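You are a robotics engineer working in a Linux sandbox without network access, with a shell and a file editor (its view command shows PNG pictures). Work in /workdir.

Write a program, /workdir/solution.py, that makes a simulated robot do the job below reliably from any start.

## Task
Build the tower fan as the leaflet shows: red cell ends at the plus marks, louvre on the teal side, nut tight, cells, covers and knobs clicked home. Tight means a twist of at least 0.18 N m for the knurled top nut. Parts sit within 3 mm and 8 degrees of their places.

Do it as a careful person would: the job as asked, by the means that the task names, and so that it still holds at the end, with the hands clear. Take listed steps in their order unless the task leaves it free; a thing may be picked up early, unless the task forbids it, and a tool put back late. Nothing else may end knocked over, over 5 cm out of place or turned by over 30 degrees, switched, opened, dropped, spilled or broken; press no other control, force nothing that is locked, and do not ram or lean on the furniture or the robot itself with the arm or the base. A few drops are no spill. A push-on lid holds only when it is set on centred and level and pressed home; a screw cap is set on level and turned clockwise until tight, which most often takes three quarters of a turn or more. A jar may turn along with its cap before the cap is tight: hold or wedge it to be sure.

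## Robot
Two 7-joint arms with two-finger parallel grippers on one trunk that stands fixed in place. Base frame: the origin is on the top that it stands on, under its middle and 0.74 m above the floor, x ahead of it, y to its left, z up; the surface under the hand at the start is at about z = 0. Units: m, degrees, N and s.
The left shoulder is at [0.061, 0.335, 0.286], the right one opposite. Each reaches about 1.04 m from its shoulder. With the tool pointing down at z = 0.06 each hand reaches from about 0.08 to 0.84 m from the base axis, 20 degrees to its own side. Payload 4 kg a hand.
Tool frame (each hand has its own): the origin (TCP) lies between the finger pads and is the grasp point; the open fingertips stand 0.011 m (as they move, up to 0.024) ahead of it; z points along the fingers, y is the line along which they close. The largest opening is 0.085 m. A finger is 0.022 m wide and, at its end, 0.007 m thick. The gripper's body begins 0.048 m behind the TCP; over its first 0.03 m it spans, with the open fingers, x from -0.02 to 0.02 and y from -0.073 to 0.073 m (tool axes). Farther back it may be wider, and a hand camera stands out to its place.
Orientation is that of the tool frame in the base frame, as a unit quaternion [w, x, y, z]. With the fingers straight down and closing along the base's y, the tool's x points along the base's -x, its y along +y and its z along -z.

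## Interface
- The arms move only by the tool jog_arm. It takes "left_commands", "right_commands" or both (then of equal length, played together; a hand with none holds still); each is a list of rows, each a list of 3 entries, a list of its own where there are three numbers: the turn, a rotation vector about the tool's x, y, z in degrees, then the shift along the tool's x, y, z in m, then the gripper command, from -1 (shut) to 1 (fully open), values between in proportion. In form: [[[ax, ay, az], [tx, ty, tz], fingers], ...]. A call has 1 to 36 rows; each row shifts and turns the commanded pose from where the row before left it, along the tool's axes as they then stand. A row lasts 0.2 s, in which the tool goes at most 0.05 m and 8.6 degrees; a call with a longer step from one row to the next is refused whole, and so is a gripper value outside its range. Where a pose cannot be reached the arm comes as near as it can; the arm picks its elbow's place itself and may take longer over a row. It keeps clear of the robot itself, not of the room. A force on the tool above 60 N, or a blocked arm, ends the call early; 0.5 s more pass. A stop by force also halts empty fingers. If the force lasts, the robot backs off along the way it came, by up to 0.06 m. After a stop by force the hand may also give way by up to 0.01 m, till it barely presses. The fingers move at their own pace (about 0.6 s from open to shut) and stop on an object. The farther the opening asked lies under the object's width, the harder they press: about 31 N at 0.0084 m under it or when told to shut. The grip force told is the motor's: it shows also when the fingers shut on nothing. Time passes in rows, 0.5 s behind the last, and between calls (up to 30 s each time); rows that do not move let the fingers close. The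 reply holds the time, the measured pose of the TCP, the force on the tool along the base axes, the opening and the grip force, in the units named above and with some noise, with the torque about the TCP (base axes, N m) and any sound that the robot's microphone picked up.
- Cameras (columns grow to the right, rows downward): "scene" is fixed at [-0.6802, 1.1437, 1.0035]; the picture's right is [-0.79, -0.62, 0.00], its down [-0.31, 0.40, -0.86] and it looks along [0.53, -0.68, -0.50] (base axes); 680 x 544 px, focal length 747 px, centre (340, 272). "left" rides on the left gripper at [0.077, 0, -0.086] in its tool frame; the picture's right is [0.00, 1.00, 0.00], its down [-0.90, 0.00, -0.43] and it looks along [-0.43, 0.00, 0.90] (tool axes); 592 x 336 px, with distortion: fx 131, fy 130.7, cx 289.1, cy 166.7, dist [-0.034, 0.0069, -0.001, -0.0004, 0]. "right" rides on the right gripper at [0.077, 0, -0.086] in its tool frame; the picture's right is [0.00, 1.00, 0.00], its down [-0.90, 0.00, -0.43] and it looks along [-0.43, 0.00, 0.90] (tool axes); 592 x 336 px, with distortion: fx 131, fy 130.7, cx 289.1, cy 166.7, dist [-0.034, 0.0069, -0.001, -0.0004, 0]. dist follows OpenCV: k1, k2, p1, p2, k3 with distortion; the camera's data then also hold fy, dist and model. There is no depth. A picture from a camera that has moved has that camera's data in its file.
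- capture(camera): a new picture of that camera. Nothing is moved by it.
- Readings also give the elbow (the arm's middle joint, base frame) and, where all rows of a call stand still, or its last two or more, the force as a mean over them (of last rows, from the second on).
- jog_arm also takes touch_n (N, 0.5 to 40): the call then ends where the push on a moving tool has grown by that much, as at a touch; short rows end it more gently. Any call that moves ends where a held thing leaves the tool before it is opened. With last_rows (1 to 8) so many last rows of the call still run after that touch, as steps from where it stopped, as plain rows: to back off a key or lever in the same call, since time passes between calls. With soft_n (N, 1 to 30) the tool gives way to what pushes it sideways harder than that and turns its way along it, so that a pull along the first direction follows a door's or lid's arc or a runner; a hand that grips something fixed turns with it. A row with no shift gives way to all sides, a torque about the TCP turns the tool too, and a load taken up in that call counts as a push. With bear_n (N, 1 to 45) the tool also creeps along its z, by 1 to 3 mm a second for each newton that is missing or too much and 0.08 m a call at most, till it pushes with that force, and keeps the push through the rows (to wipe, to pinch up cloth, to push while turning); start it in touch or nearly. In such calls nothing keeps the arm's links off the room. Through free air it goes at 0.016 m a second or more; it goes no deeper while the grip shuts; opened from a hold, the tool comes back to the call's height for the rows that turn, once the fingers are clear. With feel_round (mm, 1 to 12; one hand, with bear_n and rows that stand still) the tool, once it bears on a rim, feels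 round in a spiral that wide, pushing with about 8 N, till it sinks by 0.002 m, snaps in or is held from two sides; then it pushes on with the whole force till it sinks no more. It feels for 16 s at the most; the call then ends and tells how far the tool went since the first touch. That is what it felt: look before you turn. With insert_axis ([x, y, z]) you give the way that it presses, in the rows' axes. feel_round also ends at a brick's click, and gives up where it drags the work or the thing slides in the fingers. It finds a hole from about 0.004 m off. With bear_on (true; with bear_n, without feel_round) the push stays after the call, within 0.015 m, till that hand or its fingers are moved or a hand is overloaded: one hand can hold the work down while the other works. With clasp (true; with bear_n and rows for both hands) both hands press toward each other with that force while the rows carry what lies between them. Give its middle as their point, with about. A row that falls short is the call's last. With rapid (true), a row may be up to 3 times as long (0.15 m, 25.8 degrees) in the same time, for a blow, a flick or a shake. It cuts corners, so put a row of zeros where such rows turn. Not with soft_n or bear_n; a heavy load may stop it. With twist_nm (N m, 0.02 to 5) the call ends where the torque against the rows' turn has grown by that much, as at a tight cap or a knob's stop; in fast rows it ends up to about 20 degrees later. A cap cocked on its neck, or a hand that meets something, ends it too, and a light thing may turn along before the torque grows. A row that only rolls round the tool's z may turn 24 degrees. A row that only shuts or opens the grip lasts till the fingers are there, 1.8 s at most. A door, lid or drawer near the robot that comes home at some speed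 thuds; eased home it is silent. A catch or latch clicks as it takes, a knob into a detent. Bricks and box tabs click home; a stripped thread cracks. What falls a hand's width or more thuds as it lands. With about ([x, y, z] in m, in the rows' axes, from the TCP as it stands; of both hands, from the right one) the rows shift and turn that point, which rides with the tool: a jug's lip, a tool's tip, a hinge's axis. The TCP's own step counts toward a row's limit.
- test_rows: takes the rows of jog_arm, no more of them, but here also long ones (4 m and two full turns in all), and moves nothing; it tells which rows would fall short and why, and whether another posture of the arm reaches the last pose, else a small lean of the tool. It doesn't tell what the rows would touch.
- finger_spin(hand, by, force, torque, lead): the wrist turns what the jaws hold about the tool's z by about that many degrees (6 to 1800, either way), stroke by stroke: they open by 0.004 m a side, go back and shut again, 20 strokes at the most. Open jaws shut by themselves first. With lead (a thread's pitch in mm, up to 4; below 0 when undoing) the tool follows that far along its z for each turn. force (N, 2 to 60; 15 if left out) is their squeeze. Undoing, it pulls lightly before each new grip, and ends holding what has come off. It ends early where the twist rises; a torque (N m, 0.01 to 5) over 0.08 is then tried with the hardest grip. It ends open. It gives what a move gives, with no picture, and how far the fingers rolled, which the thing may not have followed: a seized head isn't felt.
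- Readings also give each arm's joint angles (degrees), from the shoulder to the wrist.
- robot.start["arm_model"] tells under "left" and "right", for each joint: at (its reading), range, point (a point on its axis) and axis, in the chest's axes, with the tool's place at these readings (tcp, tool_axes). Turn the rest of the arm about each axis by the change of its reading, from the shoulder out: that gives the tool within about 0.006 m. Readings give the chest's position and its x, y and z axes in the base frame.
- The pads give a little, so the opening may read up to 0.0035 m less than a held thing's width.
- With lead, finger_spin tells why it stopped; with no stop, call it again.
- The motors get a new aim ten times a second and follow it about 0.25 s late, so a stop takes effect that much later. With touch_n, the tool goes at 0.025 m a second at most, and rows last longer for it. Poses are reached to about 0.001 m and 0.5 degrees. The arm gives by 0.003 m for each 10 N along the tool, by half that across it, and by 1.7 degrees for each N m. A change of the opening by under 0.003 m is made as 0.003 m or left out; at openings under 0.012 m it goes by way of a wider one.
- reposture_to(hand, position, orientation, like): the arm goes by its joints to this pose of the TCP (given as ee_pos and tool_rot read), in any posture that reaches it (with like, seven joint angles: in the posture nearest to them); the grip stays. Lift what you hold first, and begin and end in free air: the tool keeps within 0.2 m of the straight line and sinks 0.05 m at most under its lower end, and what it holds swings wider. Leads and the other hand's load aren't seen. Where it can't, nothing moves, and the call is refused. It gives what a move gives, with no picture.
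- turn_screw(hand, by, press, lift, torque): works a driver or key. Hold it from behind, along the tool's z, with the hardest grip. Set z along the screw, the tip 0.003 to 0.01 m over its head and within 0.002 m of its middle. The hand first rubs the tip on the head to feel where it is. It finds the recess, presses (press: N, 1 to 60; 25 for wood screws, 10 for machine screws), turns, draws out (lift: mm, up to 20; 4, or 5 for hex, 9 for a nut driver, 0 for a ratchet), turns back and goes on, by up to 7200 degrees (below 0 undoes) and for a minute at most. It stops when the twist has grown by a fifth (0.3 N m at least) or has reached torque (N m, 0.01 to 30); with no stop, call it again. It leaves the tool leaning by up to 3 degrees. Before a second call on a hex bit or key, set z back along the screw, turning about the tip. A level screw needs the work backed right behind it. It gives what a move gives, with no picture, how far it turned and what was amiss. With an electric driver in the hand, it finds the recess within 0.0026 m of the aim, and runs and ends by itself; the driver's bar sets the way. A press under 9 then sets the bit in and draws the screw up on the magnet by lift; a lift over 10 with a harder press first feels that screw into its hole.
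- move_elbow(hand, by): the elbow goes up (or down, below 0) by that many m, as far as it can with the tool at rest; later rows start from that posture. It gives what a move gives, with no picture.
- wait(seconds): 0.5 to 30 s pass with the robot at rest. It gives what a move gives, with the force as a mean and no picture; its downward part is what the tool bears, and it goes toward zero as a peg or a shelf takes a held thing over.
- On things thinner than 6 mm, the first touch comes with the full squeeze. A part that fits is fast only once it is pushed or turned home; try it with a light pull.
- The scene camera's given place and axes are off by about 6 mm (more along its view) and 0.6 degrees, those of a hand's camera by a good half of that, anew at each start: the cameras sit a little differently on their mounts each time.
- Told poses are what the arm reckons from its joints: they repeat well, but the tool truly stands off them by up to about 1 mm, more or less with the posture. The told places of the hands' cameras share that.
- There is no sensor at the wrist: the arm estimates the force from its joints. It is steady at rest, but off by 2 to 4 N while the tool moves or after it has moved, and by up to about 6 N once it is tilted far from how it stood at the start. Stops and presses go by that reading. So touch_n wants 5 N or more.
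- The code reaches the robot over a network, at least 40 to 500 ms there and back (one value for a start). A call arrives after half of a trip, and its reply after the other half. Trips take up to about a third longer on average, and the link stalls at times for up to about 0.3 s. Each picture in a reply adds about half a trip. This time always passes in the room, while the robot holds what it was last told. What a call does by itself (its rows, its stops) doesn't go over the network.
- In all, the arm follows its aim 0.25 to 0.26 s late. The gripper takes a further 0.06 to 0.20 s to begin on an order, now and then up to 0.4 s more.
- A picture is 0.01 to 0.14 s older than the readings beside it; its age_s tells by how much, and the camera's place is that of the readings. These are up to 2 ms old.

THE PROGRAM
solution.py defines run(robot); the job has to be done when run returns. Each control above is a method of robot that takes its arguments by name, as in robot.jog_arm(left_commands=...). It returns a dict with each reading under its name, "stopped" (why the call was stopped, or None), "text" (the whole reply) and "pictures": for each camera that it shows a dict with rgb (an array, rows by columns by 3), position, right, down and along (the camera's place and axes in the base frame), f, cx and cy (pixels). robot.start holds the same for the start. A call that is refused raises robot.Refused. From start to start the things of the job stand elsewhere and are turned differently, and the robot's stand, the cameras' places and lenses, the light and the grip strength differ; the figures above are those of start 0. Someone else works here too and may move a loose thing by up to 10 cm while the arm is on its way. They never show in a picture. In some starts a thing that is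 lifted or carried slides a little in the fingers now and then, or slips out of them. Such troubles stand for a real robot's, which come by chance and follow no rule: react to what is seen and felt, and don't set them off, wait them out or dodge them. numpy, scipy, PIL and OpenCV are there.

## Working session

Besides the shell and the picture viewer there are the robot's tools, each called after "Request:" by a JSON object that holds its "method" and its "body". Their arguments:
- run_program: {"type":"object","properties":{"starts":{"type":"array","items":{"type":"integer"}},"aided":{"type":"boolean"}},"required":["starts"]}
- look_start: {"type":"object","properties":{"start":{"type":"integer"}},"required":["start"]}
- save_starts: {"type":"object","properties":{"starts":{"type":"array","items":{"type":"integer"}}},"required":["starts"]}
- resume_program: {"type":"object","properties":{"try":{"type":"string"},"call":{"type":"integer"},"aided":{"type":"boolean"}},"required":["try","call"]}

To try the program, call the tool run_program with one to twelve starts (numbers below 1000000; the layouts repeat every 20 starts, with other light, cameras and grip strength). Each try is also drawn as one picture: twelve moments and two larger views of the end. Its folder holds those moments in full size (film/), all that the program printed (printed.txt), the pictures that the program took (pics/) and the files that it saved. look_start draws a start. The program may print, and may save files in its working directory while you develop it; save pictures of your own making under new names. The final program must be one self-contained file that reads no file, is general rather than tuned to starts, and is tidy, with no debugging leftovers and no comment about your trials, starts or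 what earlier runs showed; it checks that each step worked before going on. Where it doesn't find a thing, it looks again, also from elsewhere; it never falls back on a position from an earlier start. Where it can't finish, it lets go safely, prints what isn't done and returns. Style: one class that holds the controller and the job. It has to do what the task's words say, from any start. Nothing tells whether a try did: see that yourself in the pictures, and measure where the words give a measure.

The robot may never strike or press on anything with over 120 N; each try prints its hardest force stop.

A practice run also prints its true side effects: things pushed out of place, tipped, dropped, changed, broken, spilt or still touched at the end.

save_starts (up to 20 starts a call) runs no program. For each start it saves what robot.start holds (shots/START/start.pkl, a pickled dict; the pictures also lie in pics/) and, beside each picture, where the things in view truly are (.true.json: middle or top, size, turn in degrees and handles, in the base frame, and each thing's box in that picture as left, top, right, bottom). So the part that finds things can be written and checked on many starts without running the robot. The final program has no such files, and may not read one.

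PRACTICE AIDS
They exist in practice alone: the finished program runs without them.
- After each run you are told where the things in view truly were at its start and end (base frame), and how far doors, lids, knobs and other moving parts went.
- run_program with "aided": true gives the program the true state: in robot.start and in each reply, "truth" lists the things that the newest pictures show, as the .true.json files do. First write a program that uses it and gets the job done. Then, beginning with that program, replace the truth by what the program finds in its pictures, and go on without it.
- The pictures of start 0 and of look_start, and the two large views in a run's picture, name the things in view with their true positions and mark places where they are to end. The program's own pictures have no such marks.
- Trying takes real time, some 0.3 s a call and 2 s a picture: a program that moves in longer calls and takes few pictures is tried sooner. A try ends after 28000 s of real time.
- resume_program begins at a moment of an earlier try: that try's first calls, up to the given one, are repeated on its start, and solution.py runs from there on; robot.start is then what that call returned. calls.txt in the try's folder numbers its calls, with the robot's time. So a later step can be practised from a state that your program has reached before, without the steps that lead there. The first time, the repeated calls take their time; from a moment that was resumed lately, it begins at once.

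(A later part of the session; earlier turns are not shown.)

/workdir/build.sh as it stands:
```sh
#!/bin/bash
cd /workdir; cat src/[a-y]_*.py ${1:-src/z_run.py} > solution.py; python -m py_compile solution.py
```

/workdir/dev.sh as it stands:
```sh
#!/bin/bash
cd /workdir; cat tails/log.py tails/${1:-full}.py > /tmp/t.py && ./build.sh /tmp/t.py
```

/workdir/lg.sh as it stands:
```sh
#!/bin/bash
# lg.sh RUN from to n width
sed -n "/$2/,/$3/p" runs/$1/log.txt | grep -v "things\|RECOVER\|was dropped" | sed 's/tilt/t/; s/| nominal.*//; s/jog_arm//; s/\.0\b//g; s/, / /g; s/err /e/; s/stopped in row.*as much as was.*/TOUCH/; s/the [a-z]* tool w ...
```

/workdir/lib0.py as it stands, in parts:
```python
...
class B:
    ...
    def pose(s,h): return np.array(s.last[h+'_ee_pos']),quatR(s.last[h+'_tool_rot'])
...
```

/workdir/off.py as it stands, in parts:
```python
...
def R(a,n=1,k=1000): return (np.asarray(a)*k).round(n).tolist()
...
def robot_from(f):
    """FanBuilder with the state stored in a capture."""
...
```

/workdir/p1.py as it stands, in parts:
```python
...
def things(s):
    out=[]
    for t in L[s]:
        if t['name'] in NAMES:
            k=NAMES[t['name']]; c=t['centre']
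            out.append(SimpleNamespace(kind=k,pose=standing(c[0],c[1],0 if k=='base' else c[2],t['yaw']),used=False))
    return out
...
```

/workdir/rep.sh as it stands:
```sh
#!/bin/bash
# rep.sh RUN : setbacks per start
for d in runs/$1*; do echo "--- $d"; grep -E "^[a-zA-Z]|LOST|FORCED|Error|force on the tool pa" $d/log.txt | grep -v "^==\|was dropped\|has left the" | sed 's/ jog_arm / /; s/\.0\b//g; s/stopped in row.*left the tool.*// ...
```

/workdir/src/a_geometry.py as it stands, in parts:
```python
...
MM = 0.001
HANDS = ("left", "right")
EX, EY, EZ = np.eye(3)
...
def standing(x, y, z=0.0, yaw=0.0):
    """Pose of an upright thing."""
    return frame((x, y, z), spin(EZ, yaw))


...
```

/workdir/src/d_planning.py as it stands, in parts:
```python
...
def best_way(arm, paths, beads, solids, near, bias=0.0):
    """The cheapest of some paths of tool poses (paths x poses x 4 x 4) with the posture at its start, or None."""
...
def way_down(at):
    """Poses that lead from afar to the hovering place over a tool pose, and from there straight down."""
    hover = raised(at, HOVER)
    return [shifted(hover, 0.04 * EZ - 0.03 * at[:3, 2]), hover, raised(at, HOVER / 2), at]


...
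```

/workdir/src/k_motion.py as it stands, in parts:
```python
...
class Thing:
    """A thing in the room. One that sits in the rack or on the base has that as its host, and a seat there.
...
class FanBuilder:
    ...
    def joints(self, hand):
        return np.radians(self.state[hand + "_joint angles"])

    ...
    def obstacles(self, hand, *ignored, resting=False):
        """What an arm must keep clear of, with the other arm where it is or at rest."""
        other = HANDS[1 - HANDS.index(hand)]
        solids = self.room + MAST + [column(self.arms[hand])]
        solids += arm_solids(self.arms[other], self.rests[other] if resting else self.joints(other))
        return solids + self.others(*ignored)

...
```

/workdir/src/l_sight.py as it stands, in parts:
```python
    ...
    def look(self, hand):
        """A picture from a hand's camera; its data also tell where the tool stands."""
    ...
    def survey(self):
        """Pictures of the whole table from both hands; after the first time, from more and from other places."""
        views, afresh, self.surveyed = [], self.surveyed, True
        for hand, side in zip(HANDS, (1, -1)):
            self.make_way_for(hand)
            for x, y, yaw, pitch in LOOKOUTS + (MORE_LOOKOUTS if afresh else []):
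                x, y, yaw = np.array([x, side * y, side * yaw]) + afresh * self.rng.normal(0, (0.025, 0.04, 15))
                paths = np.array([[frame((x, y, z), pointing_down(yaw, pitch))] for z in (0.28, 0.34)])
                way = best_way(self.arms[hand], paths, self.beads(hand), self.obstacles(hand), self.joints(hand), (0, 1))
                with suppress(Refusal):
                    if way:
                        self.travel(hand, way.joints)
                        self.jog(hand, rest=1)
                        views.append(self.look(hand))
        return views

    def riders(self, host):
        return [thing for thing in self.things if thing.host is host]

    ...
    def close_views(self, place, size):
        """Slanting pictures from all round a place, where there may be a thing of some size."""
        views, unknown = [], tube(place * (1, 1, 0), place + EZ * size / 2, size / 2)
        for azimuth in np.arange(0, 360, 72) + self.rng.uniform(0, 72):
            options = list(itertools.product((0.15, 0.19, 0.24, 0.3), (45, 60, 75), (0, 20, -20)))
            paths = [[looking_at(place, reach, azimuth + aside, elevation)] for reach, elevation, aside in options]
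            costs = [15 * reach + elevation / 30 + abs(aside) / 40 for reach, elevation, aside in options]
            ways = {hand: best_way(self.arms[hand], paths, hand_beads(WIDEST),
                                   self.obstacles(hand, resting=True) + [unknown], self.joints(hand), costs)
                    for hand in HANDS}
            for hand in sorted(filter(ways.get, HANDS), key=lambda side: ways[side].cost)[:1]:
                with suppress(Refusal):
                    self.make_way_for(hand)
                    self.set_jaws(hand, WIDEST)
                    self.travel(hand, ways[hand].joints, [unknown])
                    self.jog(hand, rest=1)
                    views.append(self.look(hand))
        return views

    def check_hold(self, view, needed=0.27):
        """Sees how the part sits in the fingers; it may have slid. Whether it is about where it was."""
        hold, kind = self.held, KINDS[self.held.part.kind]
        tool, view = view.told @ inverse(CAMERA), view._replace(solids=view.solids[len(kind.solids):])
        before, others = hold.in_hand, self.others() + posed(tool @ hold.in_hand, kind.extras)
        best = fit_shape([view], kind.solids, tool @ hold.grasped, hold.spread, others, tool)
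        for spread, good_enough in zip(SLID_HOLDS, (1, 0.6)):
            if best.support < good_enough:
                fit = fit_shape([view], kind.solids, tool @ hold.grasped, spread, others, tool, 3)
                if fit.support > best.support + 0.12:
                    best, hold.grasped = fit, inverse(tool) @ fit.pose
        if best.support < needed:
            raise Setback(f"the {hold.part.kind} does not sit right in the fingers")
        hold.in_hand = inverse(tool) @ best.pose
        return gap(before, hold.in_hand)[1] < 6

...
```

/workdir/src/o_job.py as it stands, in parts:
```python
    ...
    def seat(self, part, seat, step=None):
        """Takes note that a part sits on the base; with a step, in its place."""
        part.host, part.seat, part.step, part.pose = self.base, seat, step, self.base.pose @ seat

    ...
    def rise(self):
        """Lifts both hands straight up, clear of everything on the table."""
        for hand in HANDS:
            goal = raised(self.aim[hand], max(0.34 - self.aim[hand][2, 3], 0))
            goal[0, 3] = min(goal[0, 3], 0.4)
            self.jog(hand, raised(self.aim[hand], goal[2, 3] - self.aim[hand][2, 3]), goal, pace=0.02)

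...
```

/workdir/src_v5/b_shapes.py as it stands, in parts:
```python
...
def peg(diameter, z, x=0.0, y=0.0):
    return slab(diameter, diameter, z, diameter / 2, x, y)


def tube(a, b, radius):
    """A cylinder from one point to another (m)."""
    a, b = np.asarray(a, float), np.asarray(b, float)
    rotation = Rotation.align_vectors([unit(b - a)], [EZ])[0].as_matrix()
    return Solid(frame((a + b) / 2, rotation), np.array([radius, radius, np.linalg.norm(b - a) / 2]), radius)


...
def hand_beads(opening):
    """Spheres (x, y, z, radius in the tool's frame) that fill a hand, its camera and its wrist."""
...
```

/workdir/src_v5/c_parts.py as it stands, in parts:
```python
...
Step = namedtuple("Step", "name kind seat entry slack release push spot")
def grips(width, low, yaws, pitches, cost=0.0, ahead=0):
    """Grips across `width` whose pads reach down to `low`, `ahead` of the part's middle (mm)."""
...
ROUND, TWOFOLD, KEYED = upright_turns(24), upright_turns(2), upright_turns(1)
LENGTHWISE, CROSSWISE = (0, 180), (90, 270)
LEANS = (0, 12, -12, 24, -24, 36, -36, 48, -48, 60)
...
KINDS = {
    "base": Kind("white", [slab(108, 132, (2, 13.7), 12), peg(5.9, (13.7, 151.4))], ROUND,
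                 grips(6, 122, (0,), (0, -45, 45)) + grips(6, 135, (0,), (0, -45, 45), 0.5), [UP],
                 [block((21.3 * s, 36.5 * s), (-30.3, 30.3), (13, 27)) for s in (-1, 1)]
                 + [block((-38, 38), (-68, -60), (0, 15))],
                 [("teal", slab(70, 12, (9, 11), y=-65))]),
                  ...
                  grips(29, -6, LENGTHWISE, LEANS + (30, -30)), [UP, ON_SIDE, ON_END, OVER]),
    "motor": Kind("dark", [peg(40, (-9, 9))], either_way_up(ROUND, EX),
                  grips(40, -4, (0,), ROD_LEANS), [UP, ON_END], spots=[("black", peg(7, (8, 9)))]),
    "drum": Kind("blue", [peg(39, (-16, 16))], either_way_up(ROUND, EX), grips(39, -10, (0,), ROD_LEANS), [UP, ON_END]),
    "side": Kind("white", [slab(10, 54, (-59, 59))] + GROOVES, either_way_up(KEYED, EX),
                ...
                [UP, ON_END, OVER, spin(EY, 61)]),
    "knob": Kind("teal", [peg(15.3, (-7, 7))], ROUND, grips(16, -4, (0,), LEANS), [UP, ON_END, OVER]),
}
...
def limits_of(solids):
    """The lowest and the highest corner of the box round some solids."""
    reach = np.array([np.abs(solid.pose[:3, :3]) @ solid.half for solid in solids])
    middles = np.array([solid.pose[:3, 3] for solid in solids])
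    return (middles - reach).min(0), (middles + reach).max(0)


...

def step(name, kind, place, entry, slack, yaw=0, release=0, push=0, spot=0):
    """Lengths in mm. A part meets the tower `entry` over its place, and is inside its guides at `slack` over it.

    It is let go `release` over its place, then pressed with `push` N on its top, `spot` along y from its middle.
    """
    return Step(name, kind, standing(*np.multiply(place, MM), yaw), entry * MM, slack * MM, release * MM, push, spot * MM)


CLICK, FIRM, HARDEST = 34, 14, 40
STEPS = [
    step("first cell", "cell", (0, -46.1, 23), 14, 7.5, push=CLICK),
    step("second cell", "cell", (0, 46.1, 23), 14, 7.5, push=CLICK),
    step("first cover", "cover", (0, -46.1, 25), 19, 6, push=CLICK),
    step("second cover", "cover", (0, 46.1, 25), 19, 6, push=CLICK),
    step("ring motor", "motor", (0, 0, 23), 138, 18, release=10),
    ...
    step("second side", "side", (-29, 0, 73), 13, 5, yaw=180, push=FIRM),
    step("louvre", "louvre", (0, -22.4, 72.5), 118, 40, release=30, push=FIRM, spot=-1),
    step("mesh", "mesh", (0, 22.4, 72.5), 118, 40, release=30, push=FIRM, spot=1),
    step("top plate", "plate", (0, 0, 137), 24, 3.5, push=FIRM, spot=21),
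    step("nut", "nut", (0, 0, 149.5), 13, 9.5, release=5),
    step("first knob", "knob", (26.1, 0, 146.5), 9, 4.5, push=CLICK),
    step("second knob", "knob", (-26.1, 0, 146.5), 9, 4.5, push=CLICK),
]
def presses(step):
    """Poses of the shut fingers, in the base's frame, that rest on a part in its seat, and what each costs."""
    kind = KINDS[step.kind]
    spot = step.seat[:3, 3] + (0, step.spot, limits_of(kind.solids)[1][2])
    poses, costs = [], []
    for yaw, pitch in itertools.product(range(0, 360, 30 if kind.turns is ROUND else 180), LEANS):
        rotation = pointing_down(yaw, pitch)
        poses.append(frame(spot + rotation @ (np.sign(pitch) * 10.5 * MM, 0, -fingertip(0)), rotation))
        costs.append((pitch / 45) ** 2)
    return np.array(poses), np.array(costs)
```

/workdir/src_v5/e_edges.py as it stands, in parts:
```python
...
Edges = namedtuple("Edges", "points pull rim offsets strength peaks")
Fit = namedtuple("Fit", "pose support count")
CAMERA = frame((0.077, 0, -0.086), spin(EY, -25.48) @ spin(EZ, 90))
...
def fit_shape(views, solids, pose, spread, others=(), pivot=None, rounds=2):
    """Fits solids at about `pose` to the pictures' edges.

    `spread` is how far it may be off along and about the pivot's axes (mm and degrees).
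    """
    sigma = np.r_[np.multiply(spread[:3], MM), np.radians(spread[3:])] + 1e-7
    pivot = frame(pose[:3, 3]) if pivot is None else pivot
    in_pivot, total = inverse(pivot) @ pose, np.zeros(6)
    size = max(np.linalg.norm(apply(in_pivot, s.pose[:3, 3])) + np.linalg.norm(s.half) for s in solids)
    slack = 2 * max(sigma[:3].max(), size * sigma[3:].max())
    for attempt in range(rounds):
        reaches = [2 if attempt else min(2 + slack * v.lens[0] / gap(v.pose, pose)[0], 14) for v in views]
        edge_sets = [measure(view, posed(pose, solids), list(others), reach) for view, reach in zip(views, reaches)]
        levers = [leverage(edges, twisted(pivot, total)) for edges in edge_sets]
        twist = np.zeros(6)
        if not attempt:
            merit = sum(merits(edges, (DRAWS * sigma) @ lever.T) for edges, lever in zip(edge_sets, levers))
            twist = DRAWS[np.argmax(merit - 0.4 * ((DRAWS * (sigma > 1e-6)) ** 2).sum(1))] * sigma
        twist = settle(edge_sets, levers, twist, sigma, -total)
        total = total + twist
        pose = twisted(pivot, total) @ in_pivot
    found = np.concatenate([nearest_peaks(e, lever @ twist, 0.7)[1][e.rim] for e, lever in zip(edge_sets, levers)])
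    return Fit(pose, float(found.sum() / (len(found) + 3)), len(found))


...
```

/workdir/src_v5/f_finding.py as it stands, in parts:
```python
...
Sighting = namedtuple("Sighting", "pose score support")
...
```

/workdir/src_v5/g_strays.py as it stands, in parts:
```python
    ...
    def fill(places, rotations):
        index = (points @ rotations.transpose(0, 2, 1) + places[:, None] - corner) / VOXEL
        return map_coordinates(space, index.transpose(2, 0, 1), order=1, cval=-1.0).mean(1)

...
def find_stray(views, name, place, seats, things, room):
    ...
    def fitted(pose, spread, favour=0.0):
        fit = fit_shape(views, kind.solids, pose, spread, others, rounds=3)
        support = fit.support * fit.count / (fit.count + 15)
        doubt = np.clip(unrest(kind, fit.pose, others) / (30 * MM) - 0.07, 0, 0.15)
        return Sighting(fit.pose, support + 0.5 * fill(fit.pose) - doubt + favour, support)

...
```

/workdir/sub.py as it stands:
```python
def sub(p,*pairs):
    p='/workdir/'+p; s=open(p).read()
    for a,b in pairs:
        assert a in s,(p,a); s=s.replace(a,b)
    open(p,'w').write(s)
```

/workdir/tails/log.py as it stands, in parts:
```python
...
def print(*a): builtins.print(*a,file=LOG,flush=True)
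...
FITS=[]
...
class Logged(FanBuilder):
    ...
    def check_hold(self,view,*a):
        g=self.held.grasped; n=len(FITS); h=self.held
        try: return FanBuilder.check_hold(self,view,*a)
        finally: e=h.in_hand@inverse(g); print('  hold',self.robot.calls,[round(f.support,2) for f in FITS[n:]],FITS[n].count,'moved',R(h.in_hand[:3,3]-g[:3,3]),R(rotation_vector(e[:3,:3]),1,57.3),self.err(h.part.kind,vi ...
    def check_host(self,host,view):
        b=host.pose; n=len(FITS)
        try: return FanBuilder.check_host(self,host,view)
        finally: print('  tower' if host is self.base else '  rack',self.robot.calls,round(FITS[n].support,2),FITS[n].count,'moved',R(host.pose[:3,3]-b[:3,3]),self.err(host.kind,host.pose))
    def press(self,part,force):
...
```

```bash
cd /workdir && export OMP_NUM_THREADS=1 OPENBLAS_NUM_THREADS=1; python - <<'E'
from sub import sub
sub('src/c_parts.py',('[peg(40, (-9, 9))]','[peg(39.5, (-8.5, 8.5))]'),('peg(7, (8, 9))','peg(7, (7.5, 8.5))'),('[peg(39, (-16, 16))]','[peg(39, (-15.5, 15.5))]'),
('[peg(15.3, (-7, 7))], ROUND, grips(16, -4, (0,), LEANS)','[peg(14.8, (-7, 7))], ROUND, grips(16, -4, (0,), LEANS[:7])'),
('push=0, spot=0):','push=0, spot=(0, 0)):'),
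('`spot` along y from its middle','at `spot` from its middle'),
('''    return Step(name, kind, standing(*np.multiply(place, MM), yaw), entry * MM, slack * MM, release * MM, push, spot * MM)''',
'''    seat = standing(*np.multiply(place, MM), yaw)
    return Step(name, kind, seat, entry * MM, slack * MM, release * MM, push, np.multiply(spot, MM))'''),
('spot=-1)','spot=(0, -1))'),('spot=1)','spot=(0, 1))'),('spot=21)','spot=(0, 21))'),
('(26.1, 0, 146.5), 9, 4.5, push=CLICK)','(26.1, 0, 146.5), 9, 4.5, push=CLICK, spot=(2, 0))'),
('(-26.1, 0, 146.5), 9, 4.5, push=CLICK)','(-26.1, 0, 146.5), 9, 4.5, push=CLICK, spot=(-2, 0))'),
('''and what each costs."""
    kind = KINDS[step.kind]
    spot = step.seat[:3, 3] + (0, step.spot, limits_of(kind.solids)[1][2])
    poses, costs = [], []
    for yaw, pitch in itertools.product(range(0, 360, 30 if kind.turns is ROUND else 180), LEANS):
''','''and what each costs.

    A knob jams unless the fingertips lie flat on it.
    """
    spot = step.seat[:3, 3] + (*step.spot, limits_of(KINDS[step.kind].solids)[1][2])
    yaws, pitches = (range(0, 360, 15), (0,)) if step.kind == "knob" else (LENGTHWISE, LEANS)
    poses, costs = [], []
    for yaw, pitch in itertools.product(yaws, pitches):
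'''))
sub('src/e_edges.py',('"pose support count")','"pose support evidence")'),
('''    return Fit(pose, float(found.sum() / (len(found) + 3)), len(found))''','''    return Fit(pose, float(found.sum() / (len(found) + 3)), float(found.sum() / (len(found) + 19)))'''))
sub('src/g_strays.py',('''        support = fit.support * fit.count / (fit.count + 15)
''',''),('return Sighting(fit.pose, support + 0.5 * fill(fit.pose) - doubt + favour, support)','return Sighting(fit.pose, fit.evidence + 0.5 * fill(fit.pose) - doubt + favour, fit.support)'))
sub('src/l_sight.py',('if fit.support > best.support + 0.12:','if fit.evidence > best.evidence + 0.1:'),
('''        views, unknown = [], tube(place * (1, 1, 0), place + EZ * size / 2, size / 2)
''','''        views, unknown = [], tube(place * (1, 1, 0), place + EZ * size / 2, size / 2)
        self.rise()
'''),
('''                    views.append(self.look(hand))
        return views

    def check_hold''','''                    views.append(self.look(hand))
        self.rise()
        return views

    def check_hold'''))
sub('tails/log.py',("FITS[n].count,'moved',R(h.in_hand","round(FITS[n].evidence,2),'moved',R(h.in_hand"),("FITS[n].count,'moved',R(host","'moved',R(host"))
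E
grep -n "\.count" src/*.py; cat > k2.py <<'E'
exec(open('/workdir/off.py').read())
for run in sorted(glob.glob('runs/01[689]*')):
    fs=sorted(glob.glob(run+'/cap*press_knob*'))
    if not fs: continue
    s,v,d=robot_from(fs[0]); s.things=[t for t in s.things if t.kind!='knob']; r=[]
    for st in STEPS[-2:]:
        poses,costs=presses(st); paths=[way_down(at) for at in s.base.pose@poses]
        W=[best_way(s.arms[h],paths,hand_beads(0),s.obstacles(h,resting=True),s.joints(h),costs) for h in HANDS]
        r.append([w and round(w.cost,1) for w in W]); s.things.append(Thing('knob',s.base.pose@st.seat))
    print(run[-3:],R(s.base.pose[:2,3],0),r)
E
python k2.py | sed 's/\.0,/,/; s/None/-/g'
```

```text
t61 [66, -177.0] [[0.9, 1.7], [0.7, 1.4]]
t62 [267, -198.0] [[0.8, 1.6], [0.8, 0.7]]
t64 [217, -186.0] [[0.8, 1.7], [0.8, 0.7]]
t66 [256, -152.0] [[0.9, 0.7], [0.8, 0.7]]
t67 [157, -185.0] [[0.7, 1.1], [0.7, 1.6]]
t70 [196, 28.0] [[0.7, 0.8], [0.7, 0.8]]
t71 [215, -205.0] [[0.8, 1.6], [0.8, 1.1]]
t76 [184, -77.0] [[0.7, 0.8], [0.7, 0.8]]
104 [223, -190.0] [[0.9, 1.7], [0.9, 0.8]]
105 [159, 16.0] [[0.9, 0.7], [0.9, 0.7]]
106 [256, -153.0] [[0.8, 0.7], [0.8, 0.7]]
110 [197, 23.0] [[0.7, 0.8], [0.7, 0.8]]
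111 [217, -206.0] [[0.9, 1.6], [0.9, 1.1]]
112 [252, 42.0] [[0.7, 0.8], [0.7, 0.8]]
113 [251, -213.0] [[0.8, 0.7], [0.9, 1.6]]
114 [212, -211.0] [[0.9, 1.2], [0.8, 1.6]]
115 [204, -27.0] [[0.8, 0.7], [0.8, 0.7]]
116 [192, -75.0] [[0.9, 0.7], [0.9, 0.7]]
117 [376, -202.0] [[1.0, 0.7], [0.8, 0.7]]
118 [205, -131.0] [[0.7, 0.8], [0.7, 1.6]]
119 [252, -160.0] [[0.8, 0.7], [0.8, 0.7]]
```

```bash
cd /workdir && ./dev.sh full && rm -rf runs/00* runs/01[0-5]* && du -sh runs
```

```text
7.1G	runs
```

Request:
{"method": "run_program", "body": {"starts": [110,112,115,120,121,122,123,124,125,126], "aided": true}}

```text
start 110: the program ran to its end; ended at 1268 s after 572 calls; force stops 0; side effects: none; picture: runs/020_start110/film.png
truly, at the start (base frame, m): tower base middle [0.196, 0.023, 0.076], turned -28.0 degrees; ring motor middle [0.111, -0.216, 0.009], turned 176.0 degrees; top plate middle [0.214, -0.206, 0.011], turned 156.0 degrees; impeller drum middle [0.384, 0.079, 0.016], turned -66.0 degrees; impeller drum middle [0.148, 0.322, 0.016], turned -127.0 degrees; impeller drum middle [0.063, 0.225, 0.016], turned -145.0 degrees; grooved side middle [0.303, -0.307, 0.065], turned 117.0 degrees; grooved side middle [0.326, -0.351, 0.065], turned -63.0 degrees; slatted louvre middle [0.344, -0.433, 0.065], turned -63.0 degrees; intake mesh middle [0.387, -0.411, 0.065], turned -63.0 degrees; knurled top nut middle [0.051, -0.244, 0.01], turned -90.0 degrees; tower cell middle [-0.002, 0.177, 0.009], turned -63.0 degrees; cell cover middle [0.154, 0.231, 0.011], turned 111.0 degrees; fluted knob middle [0.159, -0.338, 0.007], turned -34.0 degrees; tower cell middle [0.253, 0.175, 0.009], turned -95.0 degrees; cell cover middle [0.197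, 0.407, 0.011], turned 166.0 degrees
truly, at the end (base frame, m): tower base middle [0.204, 0.019, 0.076], turned -32.0 degrees; top plate middle [0.204, 0.02, 0.137], turned 147.0 degrees; grooved side middle [0.179, 0.035, 0.073], turned 148.0 degrees; grooved side middle [0.228, 0.004, 0.073], turned -32.0 degrees; slatted louvre middle [0.191, 0.0, 0.073], turned -32.0 degrees; intake mesh middle [0.235, 0.163, 0.002], turned -107.0 degrees; knurled top nut middle [0.204, 0.019, 0.15], turned -122.0 degrees; cell cover middle [0.228, 0.058, 0.025], turned 148.0 degrees; fluted knob middle [0.226, 0.006, 0.147], turned -97.0 degrees; cell cover middle [0.179, -0.019, 0.025], turned 148.0 degrees; fluted knob middle [0.182, 0.034, 0.147], turned 77.0 degrees; carton of louvres middle [0.543, -0.375, 0.085], turned -89.0 degrees; carton of drums middle [0.543, 0.475, 0.055], turned -92.0 degrees; slotted block middle [0.337, -0.373, 0.012], turned -63.0 degrees; carton of covers middle [0.549, -0.565, 0.055], turned -88.0 degrees

start 112: the program ran to its end; ended at 1378 s after 621 calls; force stops 0; side effects: none; picture: runs/020_start112/film.png
truly, at the start (base frame, m): tower base middle [0.251, 0.043, 0.076], turned 118.0 degrees; ring motor middle [0.145, 0.233, 0.009], turned 1.0 degrees; top plate middle [0.14, -0.189, 0.011], turned -96.0 degrees; impeller drum middle [0.185, 0.311, 0.016], turned 175.0 degrees; impeller drum middle [0.331, 0.51, 0.016], turned -145.0 degrees; impeller drum middle [0.029, 0.167, 0.016], turned -178.0 degrees; grooved side middle [0.314, -0.14, 0.065], turned 92.0 degrees; grooved side middle [0.316, -0.19, 0.065], turned -88.0 degrees; slatted louvre middle [0.297, -0.272, 0.065], turned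 -88.0 degrees; intake mesh middle [0.345, -0.27, 0.065], turned -88.0 degrees; knurled top nut middle [0.207, -0.237, 0.01], turned 22.0 degrees; tower cell middle [0.185, 0.16, 0.009], turned -27.0 degrees; cell cover middle [0.152, 0.432, 0.011], turned -156.0 degrees; fluted knob middle [0.1, -0.269, 0.007], turned -152.0 degrees; tower cell middle [0.298, 0.241, 0.009], turned -91.0 degrees; cell cover middle [0.335, 0.338, 0.011], turned -126.0 degrees
truly, at the end (base frame, m): tower base middle [0.252, 0.043, 0.076], turned 117.0 degrees; top plate middle [0.252, 0.043, 0.137], turned 117.0 degrees; grooved side middle [0.239, 0.069, 0.073], turned 117.0 degrees; grooved side middle [0.265, 0.017, 0.073], turned -63.0 degrees; slatted louvre middle [0.272, 0.053, 0.073], turned -63.0 degrees; intake mesh middle [0.232, 0.032, 0.073], turned -63.0 degrees; knurled top nut middle [0.252, 0.043, 0.15], turned 9.0 degrees; cell cover middle [0.293, 0.064, 0.025], turned 117.0 degrees; fluted knob middle [0.264, 0.02, 0.147], turned 84.0 degrees; cell cover middle [0.211, 0.022, 0.025], turned 117.0 degrees; fluted knob middle [0.24, 0.066, 0.147], turned -136.0 degrees; carton of covers middle [0.549, -0.465, 0.055], turned -88.0 degrees; carton of drums middle [0.543, 0.575, 0.055], turned -92.0 degrees; carton of ring motors middle [0.549, 0.385, 0.07], turned -91.0 degrees; carton of louvres middle [0.543, -0.275, 0.085], turned -89.0 degrees

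start 115: the program ran to its end; ended at 1562 s after 629 calls; force stops 0; side effects: none; picture: runs/020_start115/film.png
truly, at the start (base frame, m): tower base middle [0.202, -0.027, 0.076], turned -96.0 degrees; ring motor middle [0.261, 0.423, 0.009], turned -168.0 degrees; top plate middle [0.059, -0.452, 0.011], turned 85.0 degrees; impeller drum middle [0.066, 0.14, 0.016], turned -33.0 degrees; impeller drum middle [0.42, 0.093, 0.016], turned 82.0 degrees; impeller drum middle [0.342, 0.344, 0.016], turned 164.0 degrees; grooved side middle [0.312, -0.171, 0.065], turned 120.0 degrees; grooved side middle [0.337, -0.215, 0.065], turned -60.0 degrees; slatted louvre middle [0.358, -0.296, 0.065], turned -60.0 degrees; intake mesh middle [0.4, -0.272, 0.065], turned -60.0 degrees; knurled top nut middle [0.234, -0.214, 0.01], turned -102.0 degrees; tower cell middle [0.332, 0.11, 0.009], turned 8.0 degrees; cell cover middle [0.224, 0.199, 0.011], turned -19.0 degrees; fluted knob middle [0.259, -0.388, 0.007], turned 55.0 degrees; tower cell middle [0.311, 0.177, 0.009], turned -79.0 degrees; cell cover middle [0.196, 0.328, 0.011], turned -107.0 degrees
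truly, at the end (base frame, m): tower base middle [0.196, 0.037, 0.076], turned -97.0 degrees; top plate middle [0.196, 0.037, 0.137], turned -97.0 degrees; impeller drum middle [0.196, 0.037, 0.112], turned -55.0 degrees; impeller drum middle [0.196, 0.037, 0.08], turned 149.0 degrees; impeller drum middle [0.196, 0.036, 0.048], turned 96.0 degrees; grooved side middle [0.199, 0.066, 0.073], turned 83.0 degrees; grooved side middle [0.193, 0.008, 0.073], turned -97.0 degrees; slatted louvre middle [0.174, 0.04, 0.073], turned 84.0 degrees; intake mesh middle [0.218, 0.035, 0.073], turned 84.0 degrees; knurled top nut middle [0.196, 0.037, 0.15], turned -133.0 degrees; cell cover middle [0.15, 0.042, 0.025], turned 83.0 degrees; fluted knob middle [0.193, 0.011, 0.147], turned 156.0 degrees; cell cover middle [0.242, 0.032, 0.025], turned 83.0 degrees; fluted knob middle [0.199, 0.062, 0.147], turned -47.0 degrees; carton of drums middle [0.593, 0.525, 0.055], turned -92.0 degrees; carton of covers middle [0.599, -0.515, 0.055], turned -88.0 degrees

start 120: the program ran to its end; ended at 1365 s after 591 calls; force stops 0; side effects: none; picture: runs/020_start120/film.png
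truly, at the start (base frame, m): tower base middle [0.22, -0.071, 0.076], turned -7.0 degrees; ring motor middle [0.385, 0.344, 0.009], turned -140.0 degrees; top plate middle [0.217, -0.279, 0.011], turned 166.0 degrees; impeller drum middle [0.277, 0.064, 0.016], turned -124.0 degrees; impeller drum middle [0.063, 0.144, 0.016], turned -135.0 degrees; impeller drum middle [-0.006, 0.133, 0.016], turned 167.0 degrees; grooved side middle [0.37, -0.24, 0.065], turned 73.0 degrees; grooved side middle [0.356, -0.287, 0.065], turned -107.0 degrees; slatted louvre middle [0.312, -0.359, 0.065], turned -107.0 degrees; intake mesh middle [0.358, -0.373, 0.065], turned -107.0 degrees; knurled top nut middle [-0.033, -0.267, 0.01], turned 121.0 degrees; tower cell middle [0.175, 0.058, 0.009], turned 162.0 degrees; cell cover middle [0.146, 0.205, 0.011], turned -108.0 degrees; fluted knob middle [-0.048, -0.35, 0.007], turned 39.0 degrees; tower cell middle [0.279, 0.227, 0.009], turned -133.0 degrees; cell cover middle [0.195, 0.339, 0.011], turned -65.0 degrees
truly, at the end (base frame, m): tower base middle [0.223, -0.07, 0.076], turned -9.0 degrees; top plate middle [0.222, -0.07, 0.137], turned 172.0 degrees; grooved side middle [0.194, -0.066, 0.073], turned 171.0 degrees; grooved side middle [0.251, -0.075, 0.073], turned -9.0 degrees; slatted louvre middle [0.219, -0.093, 0.073], turned -8.0 degrees; intake mesh middle [0.226, -0.049, 0.073], turned -9.0 degrees; knurled top nut middle [0.223, -0.07, 0.15], turned -100.0 degrees; cell cover middle [0.23, -0.025, 0.025], turned -9.0 degrees; fluted knob middle [0.197, -0.067, 0.147], turned -90.0 degrees; cell cover middle [0.216, -0.116, 0.025], turned -9.0 degrees; fluted knob middle [0.248, -0.074, 0.147], turned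 13.0 degrees; carton of drums middle [0.543, 0.525, 0.055], turned -92.0 degrees; carton of covers middle [0.549, -0.515, 0.055], turned -88.0 degrees; carton of louvres middle [0.543, -0.325, 0.085], turned -89.0 degrees; carton of ring motors middle [0.549, 0.335, 0.07], turned -91.0 degrees; slotted block middle [0.348, -0.311, 0.012], turned -107.0 degrees

start 121: the program ran to its end; ended at 1459 s after 620 calls; force stops 0; side effects: none; picture: runs/020_start121/film.png
truly, at the start (base frame, m): tower base middle [0.074, -0.168, 0.076], turned -153.0 degrees; ring motor middle [0.324, -0.15, 0.009], turned -136.0 degrees; top plate middle [0.325, -0.528, 0.011], turned 105.0 degrees; impeller drum middle [0.24, -0.17, 0.016], turned 32.0 degrees; impeller drum middle [0.35, 0.228, 0.016], turned 168.0 degrees; grooved side middle [0.333, -0.268, 0.065], turned 77.0 degrees; grooved side middle [0.321, -0.317, 0.065], turned -103.0 degrees; slatted louvre middle [0.282, -0.391, 0.065], turned -103.0 degrees; intake mesh middle [0.328, -0.402, 0.065], turned -103.0 degrees; knurled top nut middle [0.216, -0.273, 0.01], turned -161.0 degrees; tower cell middle [0.143, 0.027, 0.009], turned 124.0 degrees; cell cover middle [0.141, 0.159, 0.011], turned -16.0 degrees; tower cell middle [0.327, 0.101, 0.009], turned 76.0 degrees; cell cover middle [0.243, 0.302, 0.011], turned -68.0 degrees; tower fan leaflet middle [0.549, -0.036, 0.133], turned -86.0 degrees; carton of covers middle [0.549, -0.565, 0.055], turned -88.0 degrees
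truly, at the end (base frame, m): tower base middle [0.075, -0.169, 0.076], turned -153.0 degrees; top plate middle [0.075, -0.169, 0.137], turned -154.0 degrees; grooved side middle [0.101, -0.156, 0.073], turned 27.0 degrees; grooved side middle [0.049, -0.182, 0.073], turned -153.0 degrees; slatted louvre middle [0.064, -0.149, 0.073], turned 26.0 degrees; intake mesh middle [0.084, -0.189, 0.073], turned 26.0 degrees; knurled top nut middle [0.075, -0.169, 0.15], turned 109.0 degrees; cell cover middle [0.054, -0.128, 0.025], turned 27.0 degrees; fluted knob middle [0.098, -0.157, 0.147], turned -143.0 degrees; cell cover middle [0.095, -0.21, 0.025], turned 27.0 degrees; fluted knob middle [0.051, -0.18, 0.147], turned -22.0 degrees; carton of louvres middle [0.543, -0.375, 0.085], turned -89.0 degrees; carton of drums middle [0.543, 0.475, 0.055], turned -92.0 degrees; carton of covers middle [0.549, -0.565, 0.055], turned -88.0 degrees; slotted block middle [0.315, -0.341, 0.012], turned -103.0 degrees

start 122: the program ran to its end; ended at 1913 s after 791 calls; force stops 0; side effects: none; picture: runs/020_start122/film.png
truly, at the start (base frame, m): tower base middle [0.28, -0.2, 0.076], turned -179.0 degrees; ring motor middle [0.347, 0.082, 0.009], turned -107.0 degrees; top plate middle [0.286, -0.341, 0.011], turned -177.0 degrees; impeller drum middle [0.418, -0.123, 0.016], turned 129.0 degrees; impeller drum middle [0.336, 0.152, 0.016], turned 174.0 degrees; impeller drum middle [0.404, 0.005, 0.016], turned -105.0 degrees; grooved side middle [0.273, -0.441, 0.065], turned 104.0 degrees; grooved side middle [0.286, -0.49, 0.065], turned -76.0 degrees; slatted louvre middle [0.285, -0.574, 0.065], turned -76.0 degrees; intake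 mesh middle [0.332, -0.562, 0.065], turned -76.0 degrees; knurled top nut middle [0.127, -0.495, 0.01], turned 22.0 degrees; tower cell middle [0.154, -0.014, 0.009], turned 137.0 degrees; cell cover middle [0.061, 0.112, 0.011], turned -98.0 degrees; fluted knob middle [0.195, -0.608, 0.007], turned 85.0 degrees; tower cell middle [0.251, 0.039, 0.009], turned 89.0 degrees; cell cover middle [0.177, 0.16, 0.011], turned 72.0 degrees
truly, at the end (base frame, m): tower base middle [0.282, -0.2, 0.076], turned -180.0 degrees; top plate middle [0.281, -0.201, 0.137], turned -180.0 degrees; grooved side middle [0.252, -0.2, 0.073], turned -180.0 degrees; grooved side middle [0.31, -0.2, 0.073], turned 0.0 degrees; slatted louvre middle [0.281, -0.178, 0.073], turned 1.0 degrees; intake mesh middle [0.282, -0.223, 0.073], turned 0.0 degrees; knurled top nut middle [0.282, -0.2, 0.15], turned 21.0 degrees; cell cover middle [0.282, -0.246, 0.025], turned -179.0 degrees; fluted knob middle [0.255, -0.201, 0.147], turned 120.0 degrees; cell cover middle [0.281, -0.154, 0.025], turned 0.0 degrees; fluted knob middle [0.307, -0.201, 0.147], turned -103.0 degrees; slotted block middle [0.292, -0.514, 0.012], turned -76.0 degrees; carton of louvres middle [0.593, -0.525, 0.085], turned -89.0 degrees; carton of trim rings middle [0.599, 0.555, 0.055], turned -88.0 degrees

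start 123: the program ran to its end; ended at 1294 s after 592 calls; force stops 0; side effects: none; picture: runs/020_start123/film.png
truly, at the start (base frame, m): tower base middle [0.333, -0.246, 0.076], turned 179.0 degrees; ring motor middle [0.353, -0.04, 0.009], turned -158.0 degrees; top plate middle [0.18, -0.319, 0.011], turned 9.0 degrees; impeller drum middle [0.213, -0.221, 0.016], turned 39.0 degrees; impeller drum middle [0.26, 0.084, 0.016], turned 115.0 degrees; impeller drum middle [0.126, -0.078, 0.016], turned -84.0 degrees; grooved side middle [0.31, -0.367, 0.065], turned 108.0 degrees; grooved side middle [0.326, -0.415, 0.065], turned -72.0 degrees; slatted louvre middle [0.331, -0.498, 0.065], turned -72.0 degrees; intake mesh middle [0.377, -0.483, 0.065], turned -72.0 degrees; knurled top nut middle [0.15, -0.469, 0.01], turned -52.0 degrees; tower cell middle [0.272, -0.066, 0.009], turned 5.0 degrees; cell cover middle [0.105, 0.128, 0.011], turned 114.0 degrees; fluted knob middle [0.209, -0.581, 0.007], turned -178.0 degrees; tower cell middle [0.219, 0.032, 0.009], turned 178.0 degrees; cell cover middle [0.351, 0.172, 0.011], turned 97.0 degrees
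truly, at the end (base frame, m): tower base middle [0.331, -0.225, 0.076], turned 179.0 degrees; top plate middle [0.331, -0.224, 0.137], turned -1.0 degrees; grooved side middle [0.359, -0.225, 0.073], turned -1.0 degrees; grooved side middle [0.302, -0.224, 0.073], turned 179.0 degrees; slatted louvre middle [0.331, -0.202, 0.073], turned -1.0 degrees; intake mesh middle [0.33, -0.247, 0.073], turned -1.0 degrees; knurled top nut middle [0.331, -0.225, 0.15], turned 10.0 degrees; cell cover middle [0.33, -0.271, 0.025], turned -1.0 degrees; fluted knob middle [0.305, -0.224, 0.147], turned -147.0 degrees; cell cover middle [0.331, -0.179, 0.025], turned -1.0 degrees; fluted knob middle [0.357, -0.225, 0.147], turned -118.0 degrees; slotted block middle [0.334, -0.438, 0.012], turned -72.0 degrees; carton of louvres middle [0.593, -0.525, 0.085], turned -89.0 degrees; carton of trim rings middle [0.599, 0.555, 0.055], turned -88.0 degrees

start 124: the program ran to its end; ended at 1444 s after 590 calls; force stops 0; side effects: none; picture: runs/020_start124/film.png
truly, at the start (base frame, m): tower base middle [0.217, -0.185, 0.076], turned 169.0 degrees; ring motor middle [0.367, -0.19, 0.009], turned -141.0 degrees; top plate middle [0.074, -0.567, 0.011], turned -121.0 degrees; impeller drum middle [0.342, 0.206, 0.016], turned -101.0 degrees; impeller drum middle [0.215, 0.324, 0.016], turned -114.0 degrees; impeller drum middle [0.421, 0.381, 0.016], turned -134.0 degrees; grooved side middle [0.35, -0.328, 0.065], turned 119.0 degrees; grooved side middle [0.374, -0.372, 0.065], turned -61.0 degrees; slatted louvre middle [0.394, -0.453, 0.065], turned -61.0 degrees; intake mesh middle [0.436, -0.43, 0.065], turned -61.0 degrees; knurled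 top nut middle [0.122, -0.382, 0.01], turned -11.0 degrees; tower cell middle [0.035, 0.111, 0.009], turned -144.0 degrees; cell cover middle [0.282, 0.109, 0.011], turned -105.0 degrees; fluted knob middle [0.18, -0.45, 0.007], turned -158.0 degrees; tower cell middle [0.244, -0.007, 0.009], turned -99.0 degrees; cell cover middle [0.2, 0.193, 0.011], turned -52.0 degrees
truly, at the end (base frame, m): tower base middle [0.217, -0.185, 0.076], turned 169.0 degrees; top plate middle [0.218, -0.186, 0.137], turned -11.0 degrees; grooved side middle [0.189, -0.18, 0.073], turned 169.0 degrees; grooved side middle [0.246, -0.191, 0.073], turned -11.0 degrees; intake mesh middle [0.213, -0.207, 0.073], turned 169.0 degrees; knurled top nut middle [0.217, -0.185, 0.15], turned -35.0 degrees; cell cover middle [0.209, -0.231, 0.025], turned 169.0 degrees; fluted knob middle [0.244, -0.19, 0.147], turned -123.0 degrees; cell cover middle [0.226, -0.14, 0.025], turned -11.0 degrees; fluted knob middle [0.192, -0.181, 0.147], turned 175.0 degrees; slotted block middle [0.386, -0.394, 0.012], turned -61.0 degrees; carton of louvres middle [0.593, -0.425, 0.085], turned -89.0 degrees; carton of drums middle [0.593, 0.425, 0.055], turned -92.0 degrees

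start 125: the program ran to its end; ended at 1323 s after 630 calls; force stops 11, the hardest at 90 N; side effects: tf roof is still touched; tf nut is still touched; picture: runs/020_start125/film.png
truly, at the start (base frame, m): tower base middle [0.16, 0.014, 0.076], turned 119.0 degrees; ring motor middle [0.28, -0.05, 0.009], turned -89.0 degrees; top plate middle [0.16, -0.164, 0.011], turned -119.0 degrees; impeller drum middle [0.388, 0.131, 0.016], turned 65.0 degrees; impeller drum middle [0.37, -0.18, 0.016], turned -60.0 degrees; impeller drum middle [0.345, 0.286, 0.016], turned 161.0 degrees; grooved side middle [0.344, -0.267, 0.065], turned 86.0 degrees; grooved side middle [0.34, -0.317, 0.065], turned -94.0 degrees; slatted louvre middle [0.313, -0.396, 0.065], turned -94.0 degrees; intake mesh middle [0.361, -0.4, 0.065], turned -94.0 degrees; knurled top nut middle [0.253, -0.371, 0.01], turned -131.0 degrees; tower cell middle [0.086, 0.157, 0.009], turned -98.0 degrees; cell cover middle [0.227, 0.156, 0.011], turned -99.0 degrees; fluted knob middle [0.139, -0.462, 0.007], turned 146.0 degrees; tower cell middle [0.288, 0.127, 0.009], turned 73.0 degrees; cell cover middle [0.222, 0.278, 0.011], turned 120.0 degrees
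truly, at the end (base frame, m): tower base middle [0.312, -0.104, 0.076], turned -179.0 degrees; top plate middle [0.312, -0.105, 0.137], turned 1.0 degrees; grooved side middle [0.283, -0.105, 0.073], turned -179.0 degrees; grooved side middle [0.341, -0.104, 0.073], turned 1.0 degrees; slatted louvre middle [0.311, -0.082, 0.073], turned 1.0 degrees; intake mesh middle [0.312, -0.127, 0.073], turned 1.0 degrees; knurled top nut middle [0.312, -0.104, 0.156], turned -72.0 degrees; cell cover middle [0.312, -0.15, 0.025], turned 1.0 degrees; fluted knob middle [0.139, -0.462, 0.007], turned 146.0 degrees; cell cover middle [0.311, -0.058, 0.025], turned -179.0 degrees; fluted knob middle [0.256, -0.432, 0.007], turned -119.0 degrees; tower fan leaflet middle [0.562, -0.097, 0.133], turned -93.0 degrees; slotted block middle [0.338, -0.342, 0.012], turned -94.0 degrees; carton of louvres middle [0.593, -0.425, 0.085], turned -89.0 degrees

start 126: the program ran to its end; ended at 1443 s after 666 calls; force stops 0; side effects: none; picture: runs/020_start126/film.png
truly, at the start (base frame, m): tower base middle [0.257, -0.153, 0.076], turned -140.0 degrees; ring motor middle [0.111, -0.25, 0.009], turned -169.0 degrees; top plate middle [0.423, -0.318, 0.011], turned -97.0 degrees; impeller drum middle [0.048, -0.098, 0.016], turned 157.0 degrees; impeller drum middle [0.318, -0.326, 0.016], turned -70.0 degrees; impeller drum middle [0.262, 0.065, 0.016], turned 16.0 degrees; grooved side middle [0.349, -0.449, 0.065], turned 110.0 degrees; grooved side middle [0.366, -0.496, 0.065], turned -70.0 degrees; slatted louvre middle [0.373, -0.58, 0.065], turned -70.0 degrees; intake mesh middle [0.418, -0.564, 0.065], turned -70.0 degrees; knurled top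 nut middle [0.255, -0.472, 0.01], turned -151.0 degrees; tower cell middle [0.149, 0.031, 0.009], turned 106.0 degrees; cell cover middle [0.1, 0.177, 0.011], turned 26.0 degrees; fluted knob middle [0.176, -0.452, 0.007], turned -135.0 degrees; tower cell middle [0.391, -0.032, 0.009], turned -129.0 degrees; cell cover middle [0.343, 0.134, 0.011], turned -72.0 degrees
truly, at the end (base frame, m): tower base middle [0.257, -0.154, 0.076], turned -142.0 degrees; ring motor middle [0.258, -0.154, 0.023], turned -92.0 degrees; top plate middle [0.257, -0.155, 0.137], turned -142.0 degrees; impeller drum middle [0.257, -0.154, 0.112], turned -164.0 degrees; impeller drum middle [0.258, -0.154, 0.08], turned -122.0 degrees; impeller drum middle [0.257, -0.154, 0.048], turned -2.0 degrees; grooved side middle [0.235, -0.172, 0.073], turned -142.0 degrees; grooved side middle [0.28, -0.136, 0.073], turned 38.0 degrees; slatted louvre middle [0.243, -0.136, 0.073], turned 38.0 degrees; intake mesh middle [0.271, -0.172, 0.073], turned 38.0 degrees; knurled top nut middle [0.257, -0.154, 0.15], turned 174.0 degrees; cell cover middle [0.286, -0.19, 0.025], turned 38.0 degrees; fluted knob middle [0.237, -0.171, 0.147], turned -51.0 degrees; cell cover middle [0.229, -0.118, 0.025], turned 38.0 degrees; fluted knob middle [0.278, -0.139, 0.147], turned 117.0 degrees; slotted block middle [0.374, -0.52, 0.012], turned -70.0 degrees
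```

```bash
cd /workdir && ./rep.sh 020 80 | grep -v "^#\|^END" | cut -c1-110 | head -30; ./lg.sh 020_start110 "== mesh" "== top" 24 150; ./lg.sh 020_start125 "== nut" "zzz" 22 190
```

```text
--- runs/020_start110
--- runs/020_start112
2 louvre: the louvre has tipped in the fingers
--- runs/020_start115
looking round: the base does not show alike in all pictures
--- runs/020_start120
--- runs/020_start121
second cell: the left hand fell short
--- runs/020_start122
3 first cover: the first cover does not go in
--- runs/020_start123
--- runs/020_start124
--- runs/020_start125
nut: the right hand fell short
nut: the nut does not go in
2 nut: the base is not where it was
nut: the left hand was stopped: stopped in row 5 (left hand): the force on the t
nut: the left hand was stopped: stopped in row 5 (left hand): the force on the t
nut: the left hand was stopped: stopped in row 5 (left hand): the force on the t
nut: the left hand was stopped: stopped in row 5 (left hand): the force on the t
nut: the left hand was stopped: stopped in row 5 (left hand): the force on the t
nut: the left hand was stopped: stopped in row 5 (left hand): the force on the t
nut: the left hand was stopped: stopped in row 5 (left hand): the force on the t
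nut: the left hand was stopped: stopped in row 5 (left hand): the force on the t
Not done: nut, first knob, second knob
--- runs/020_start126
LOST 515 [243, -513, 188] after 10.5 s  heard: thud stopped in row 10 (right h
== mesh call 376 clock 714 cpu 46
  rack 379 0.55 moved [0.1 0.5 -0.3] 
  aim 379 mesh [0.55 0.63] [] moved [-0.6 0.5 -0.1] e[-1.5 0.6 0.3] yaw -0.6 t 2.8/3
  grasp right pitch 9 / 12 [385 -410 65] w 55 71 cost 1
  hold 388 [0.81 0.82] 0.72 moved [0.8 0.1 -0.1] [0.1 0.3 -0.2] e[0.5 -0.3 0.5] yaw -0.3 t 0.3/0 
  tower 388 0.53 moved [0.4 -0.4 -0.4] e[0.6 0.2 -0.1] yaw -0.4 t 0/0
  hold 391 [0.73 0.73] 0.65 moved [0.8 0.2 -0.1] [-0.1 0.3 -0.3] e[-0.1 -0 0.2] yaw -0.3 t 0.4/0 
  tower 391 0.54 moved [-0 -0.2 0] e[0.6 0 -0] yaw -0.3 t 0/0
  home 72.5
  # 393   [206.6 39.1 257.2] z 196.4 F [1 -0.5 -0.3] Tz -0.02 w 0.0547 | 
  # 394  touch_n: 8 [206 39 164.2] z 103.4 F [1.9 0.5 0.9] Tz -0.13 w 0.0547 | 
  hold 395 [0.59 0.44 0.45] 0.45 moved [0.6 -0.1 0.1] [0.2 0.5 -0.3] e[-0.2 0.3 0.3] yaw -0.2 t 0.2/0 
  tower 402 0.67 moved [0.1 0.8 0.9] e[0.7 0.8 0.9] yaw -0.4 t 0/0
  # 405  touch_n: 14 [204.8 45.8 156.1] z None F [0.4 -0.7 2.5] Tz -0.17 w 0 |  TOUCH
  pressed mesh 14 excess -2.5 clicked False
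== top plate call 407 clock 770.5 cpu 46
== nut call 459 clock 939.3 cpu 54
  BRING_OUT 459 [([253 -373 10] 0)]
nut: the right hand fell short
  BRING_OUT 508 [([253 -372 10] 0)]
  aim 511 nut [0.59] [0.73] moved [0.7 0.1 -0] e[0.3 -1.3 -0] yaw 0 t 0/0
  grasp right pitch -24 / -24 [253 -372 10] w 24 40 cost 1.7
  # 520  touch_n: 7 [277.2 -134.4 29.2] z 10.2 F [0.8 -0.4 1.6] Tz 0.07 w 0.0253 |  TOUCH
  aim 524 nut [0.52] [0.69] moved [1.5 -0.2 0] e[0.5 -1.2 0] yaw 0 t 0/0
  set down nut [271 -135 10] e[0.5 -1.2 0] yaw 0 t 0/0
  aim 530 nut [0.59] [0.73] moved [-1.1 1.5 0] e[-0.6 0.3 0] yaw 0 t 0/0
  grasp left pitch 0 / 0 [270 -134 10] w 25 41 cost 0.5
  hold 538 [0.79 0.81] 0.58 moved [-0 0.4 -0.7] [-0.1 0 -0] e[-1.8 0.4 -0.3] yaw 0 t 0.1/1 
  tower 538 0.68 moved [-0.3 0.3 -0.5] e[-1 0.2 0] yaw 0.4 t 0/0
  hold 541 [0.68 0.72] 0.5 moved [-0 0.4 -0.8] [-0.1 0 -0] e[-2 0.8 -0.2] yaw 0 t 0.5/0 
  tower 541 0.69 moved [-0.4 0.8 -0.1] e[-1.4 1 -0] yaw 0.3 t 0/0
  home 149.5
  # 543   [160.3 14.1 191.5] z 169 F [1 -1.7 -0.4] Tz 0.04 w 0.0249 | 
  # 544  touch_n: 8 [160.1 14.1 178.1] z 155.6 F [1.1 -1.1 -0.6] Tz 0 w 0.0249 |  TOUCH
  hold 545 [0.3 0.44 0.48] 0.22 moved [1.6 0.8 -4.2] [-0.3 -1.5 -0] e[-0.8 -0.5 3] yaw 0 t 1.7/0 
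  # 546   [159.4 15.9 191.4] z 172.3 F [2.2 -2.2 0] Tz -0.06 w 0.0249 | 
  # 547  touch_n: 8 [160.4 14.7 178.4] z 159.3 F [2.9 -1 1.3] Tz -0.03 w 0.0249 |  TOUCH
  # 548  bear_n: 12 feel_round: 4 [153.5 20.4 180.3] z 161.2 F [8.9 -1.6 8.7] Tz -0.01 w 0.0249 |  went: [-0.0069 0.0057 0.0022]
```

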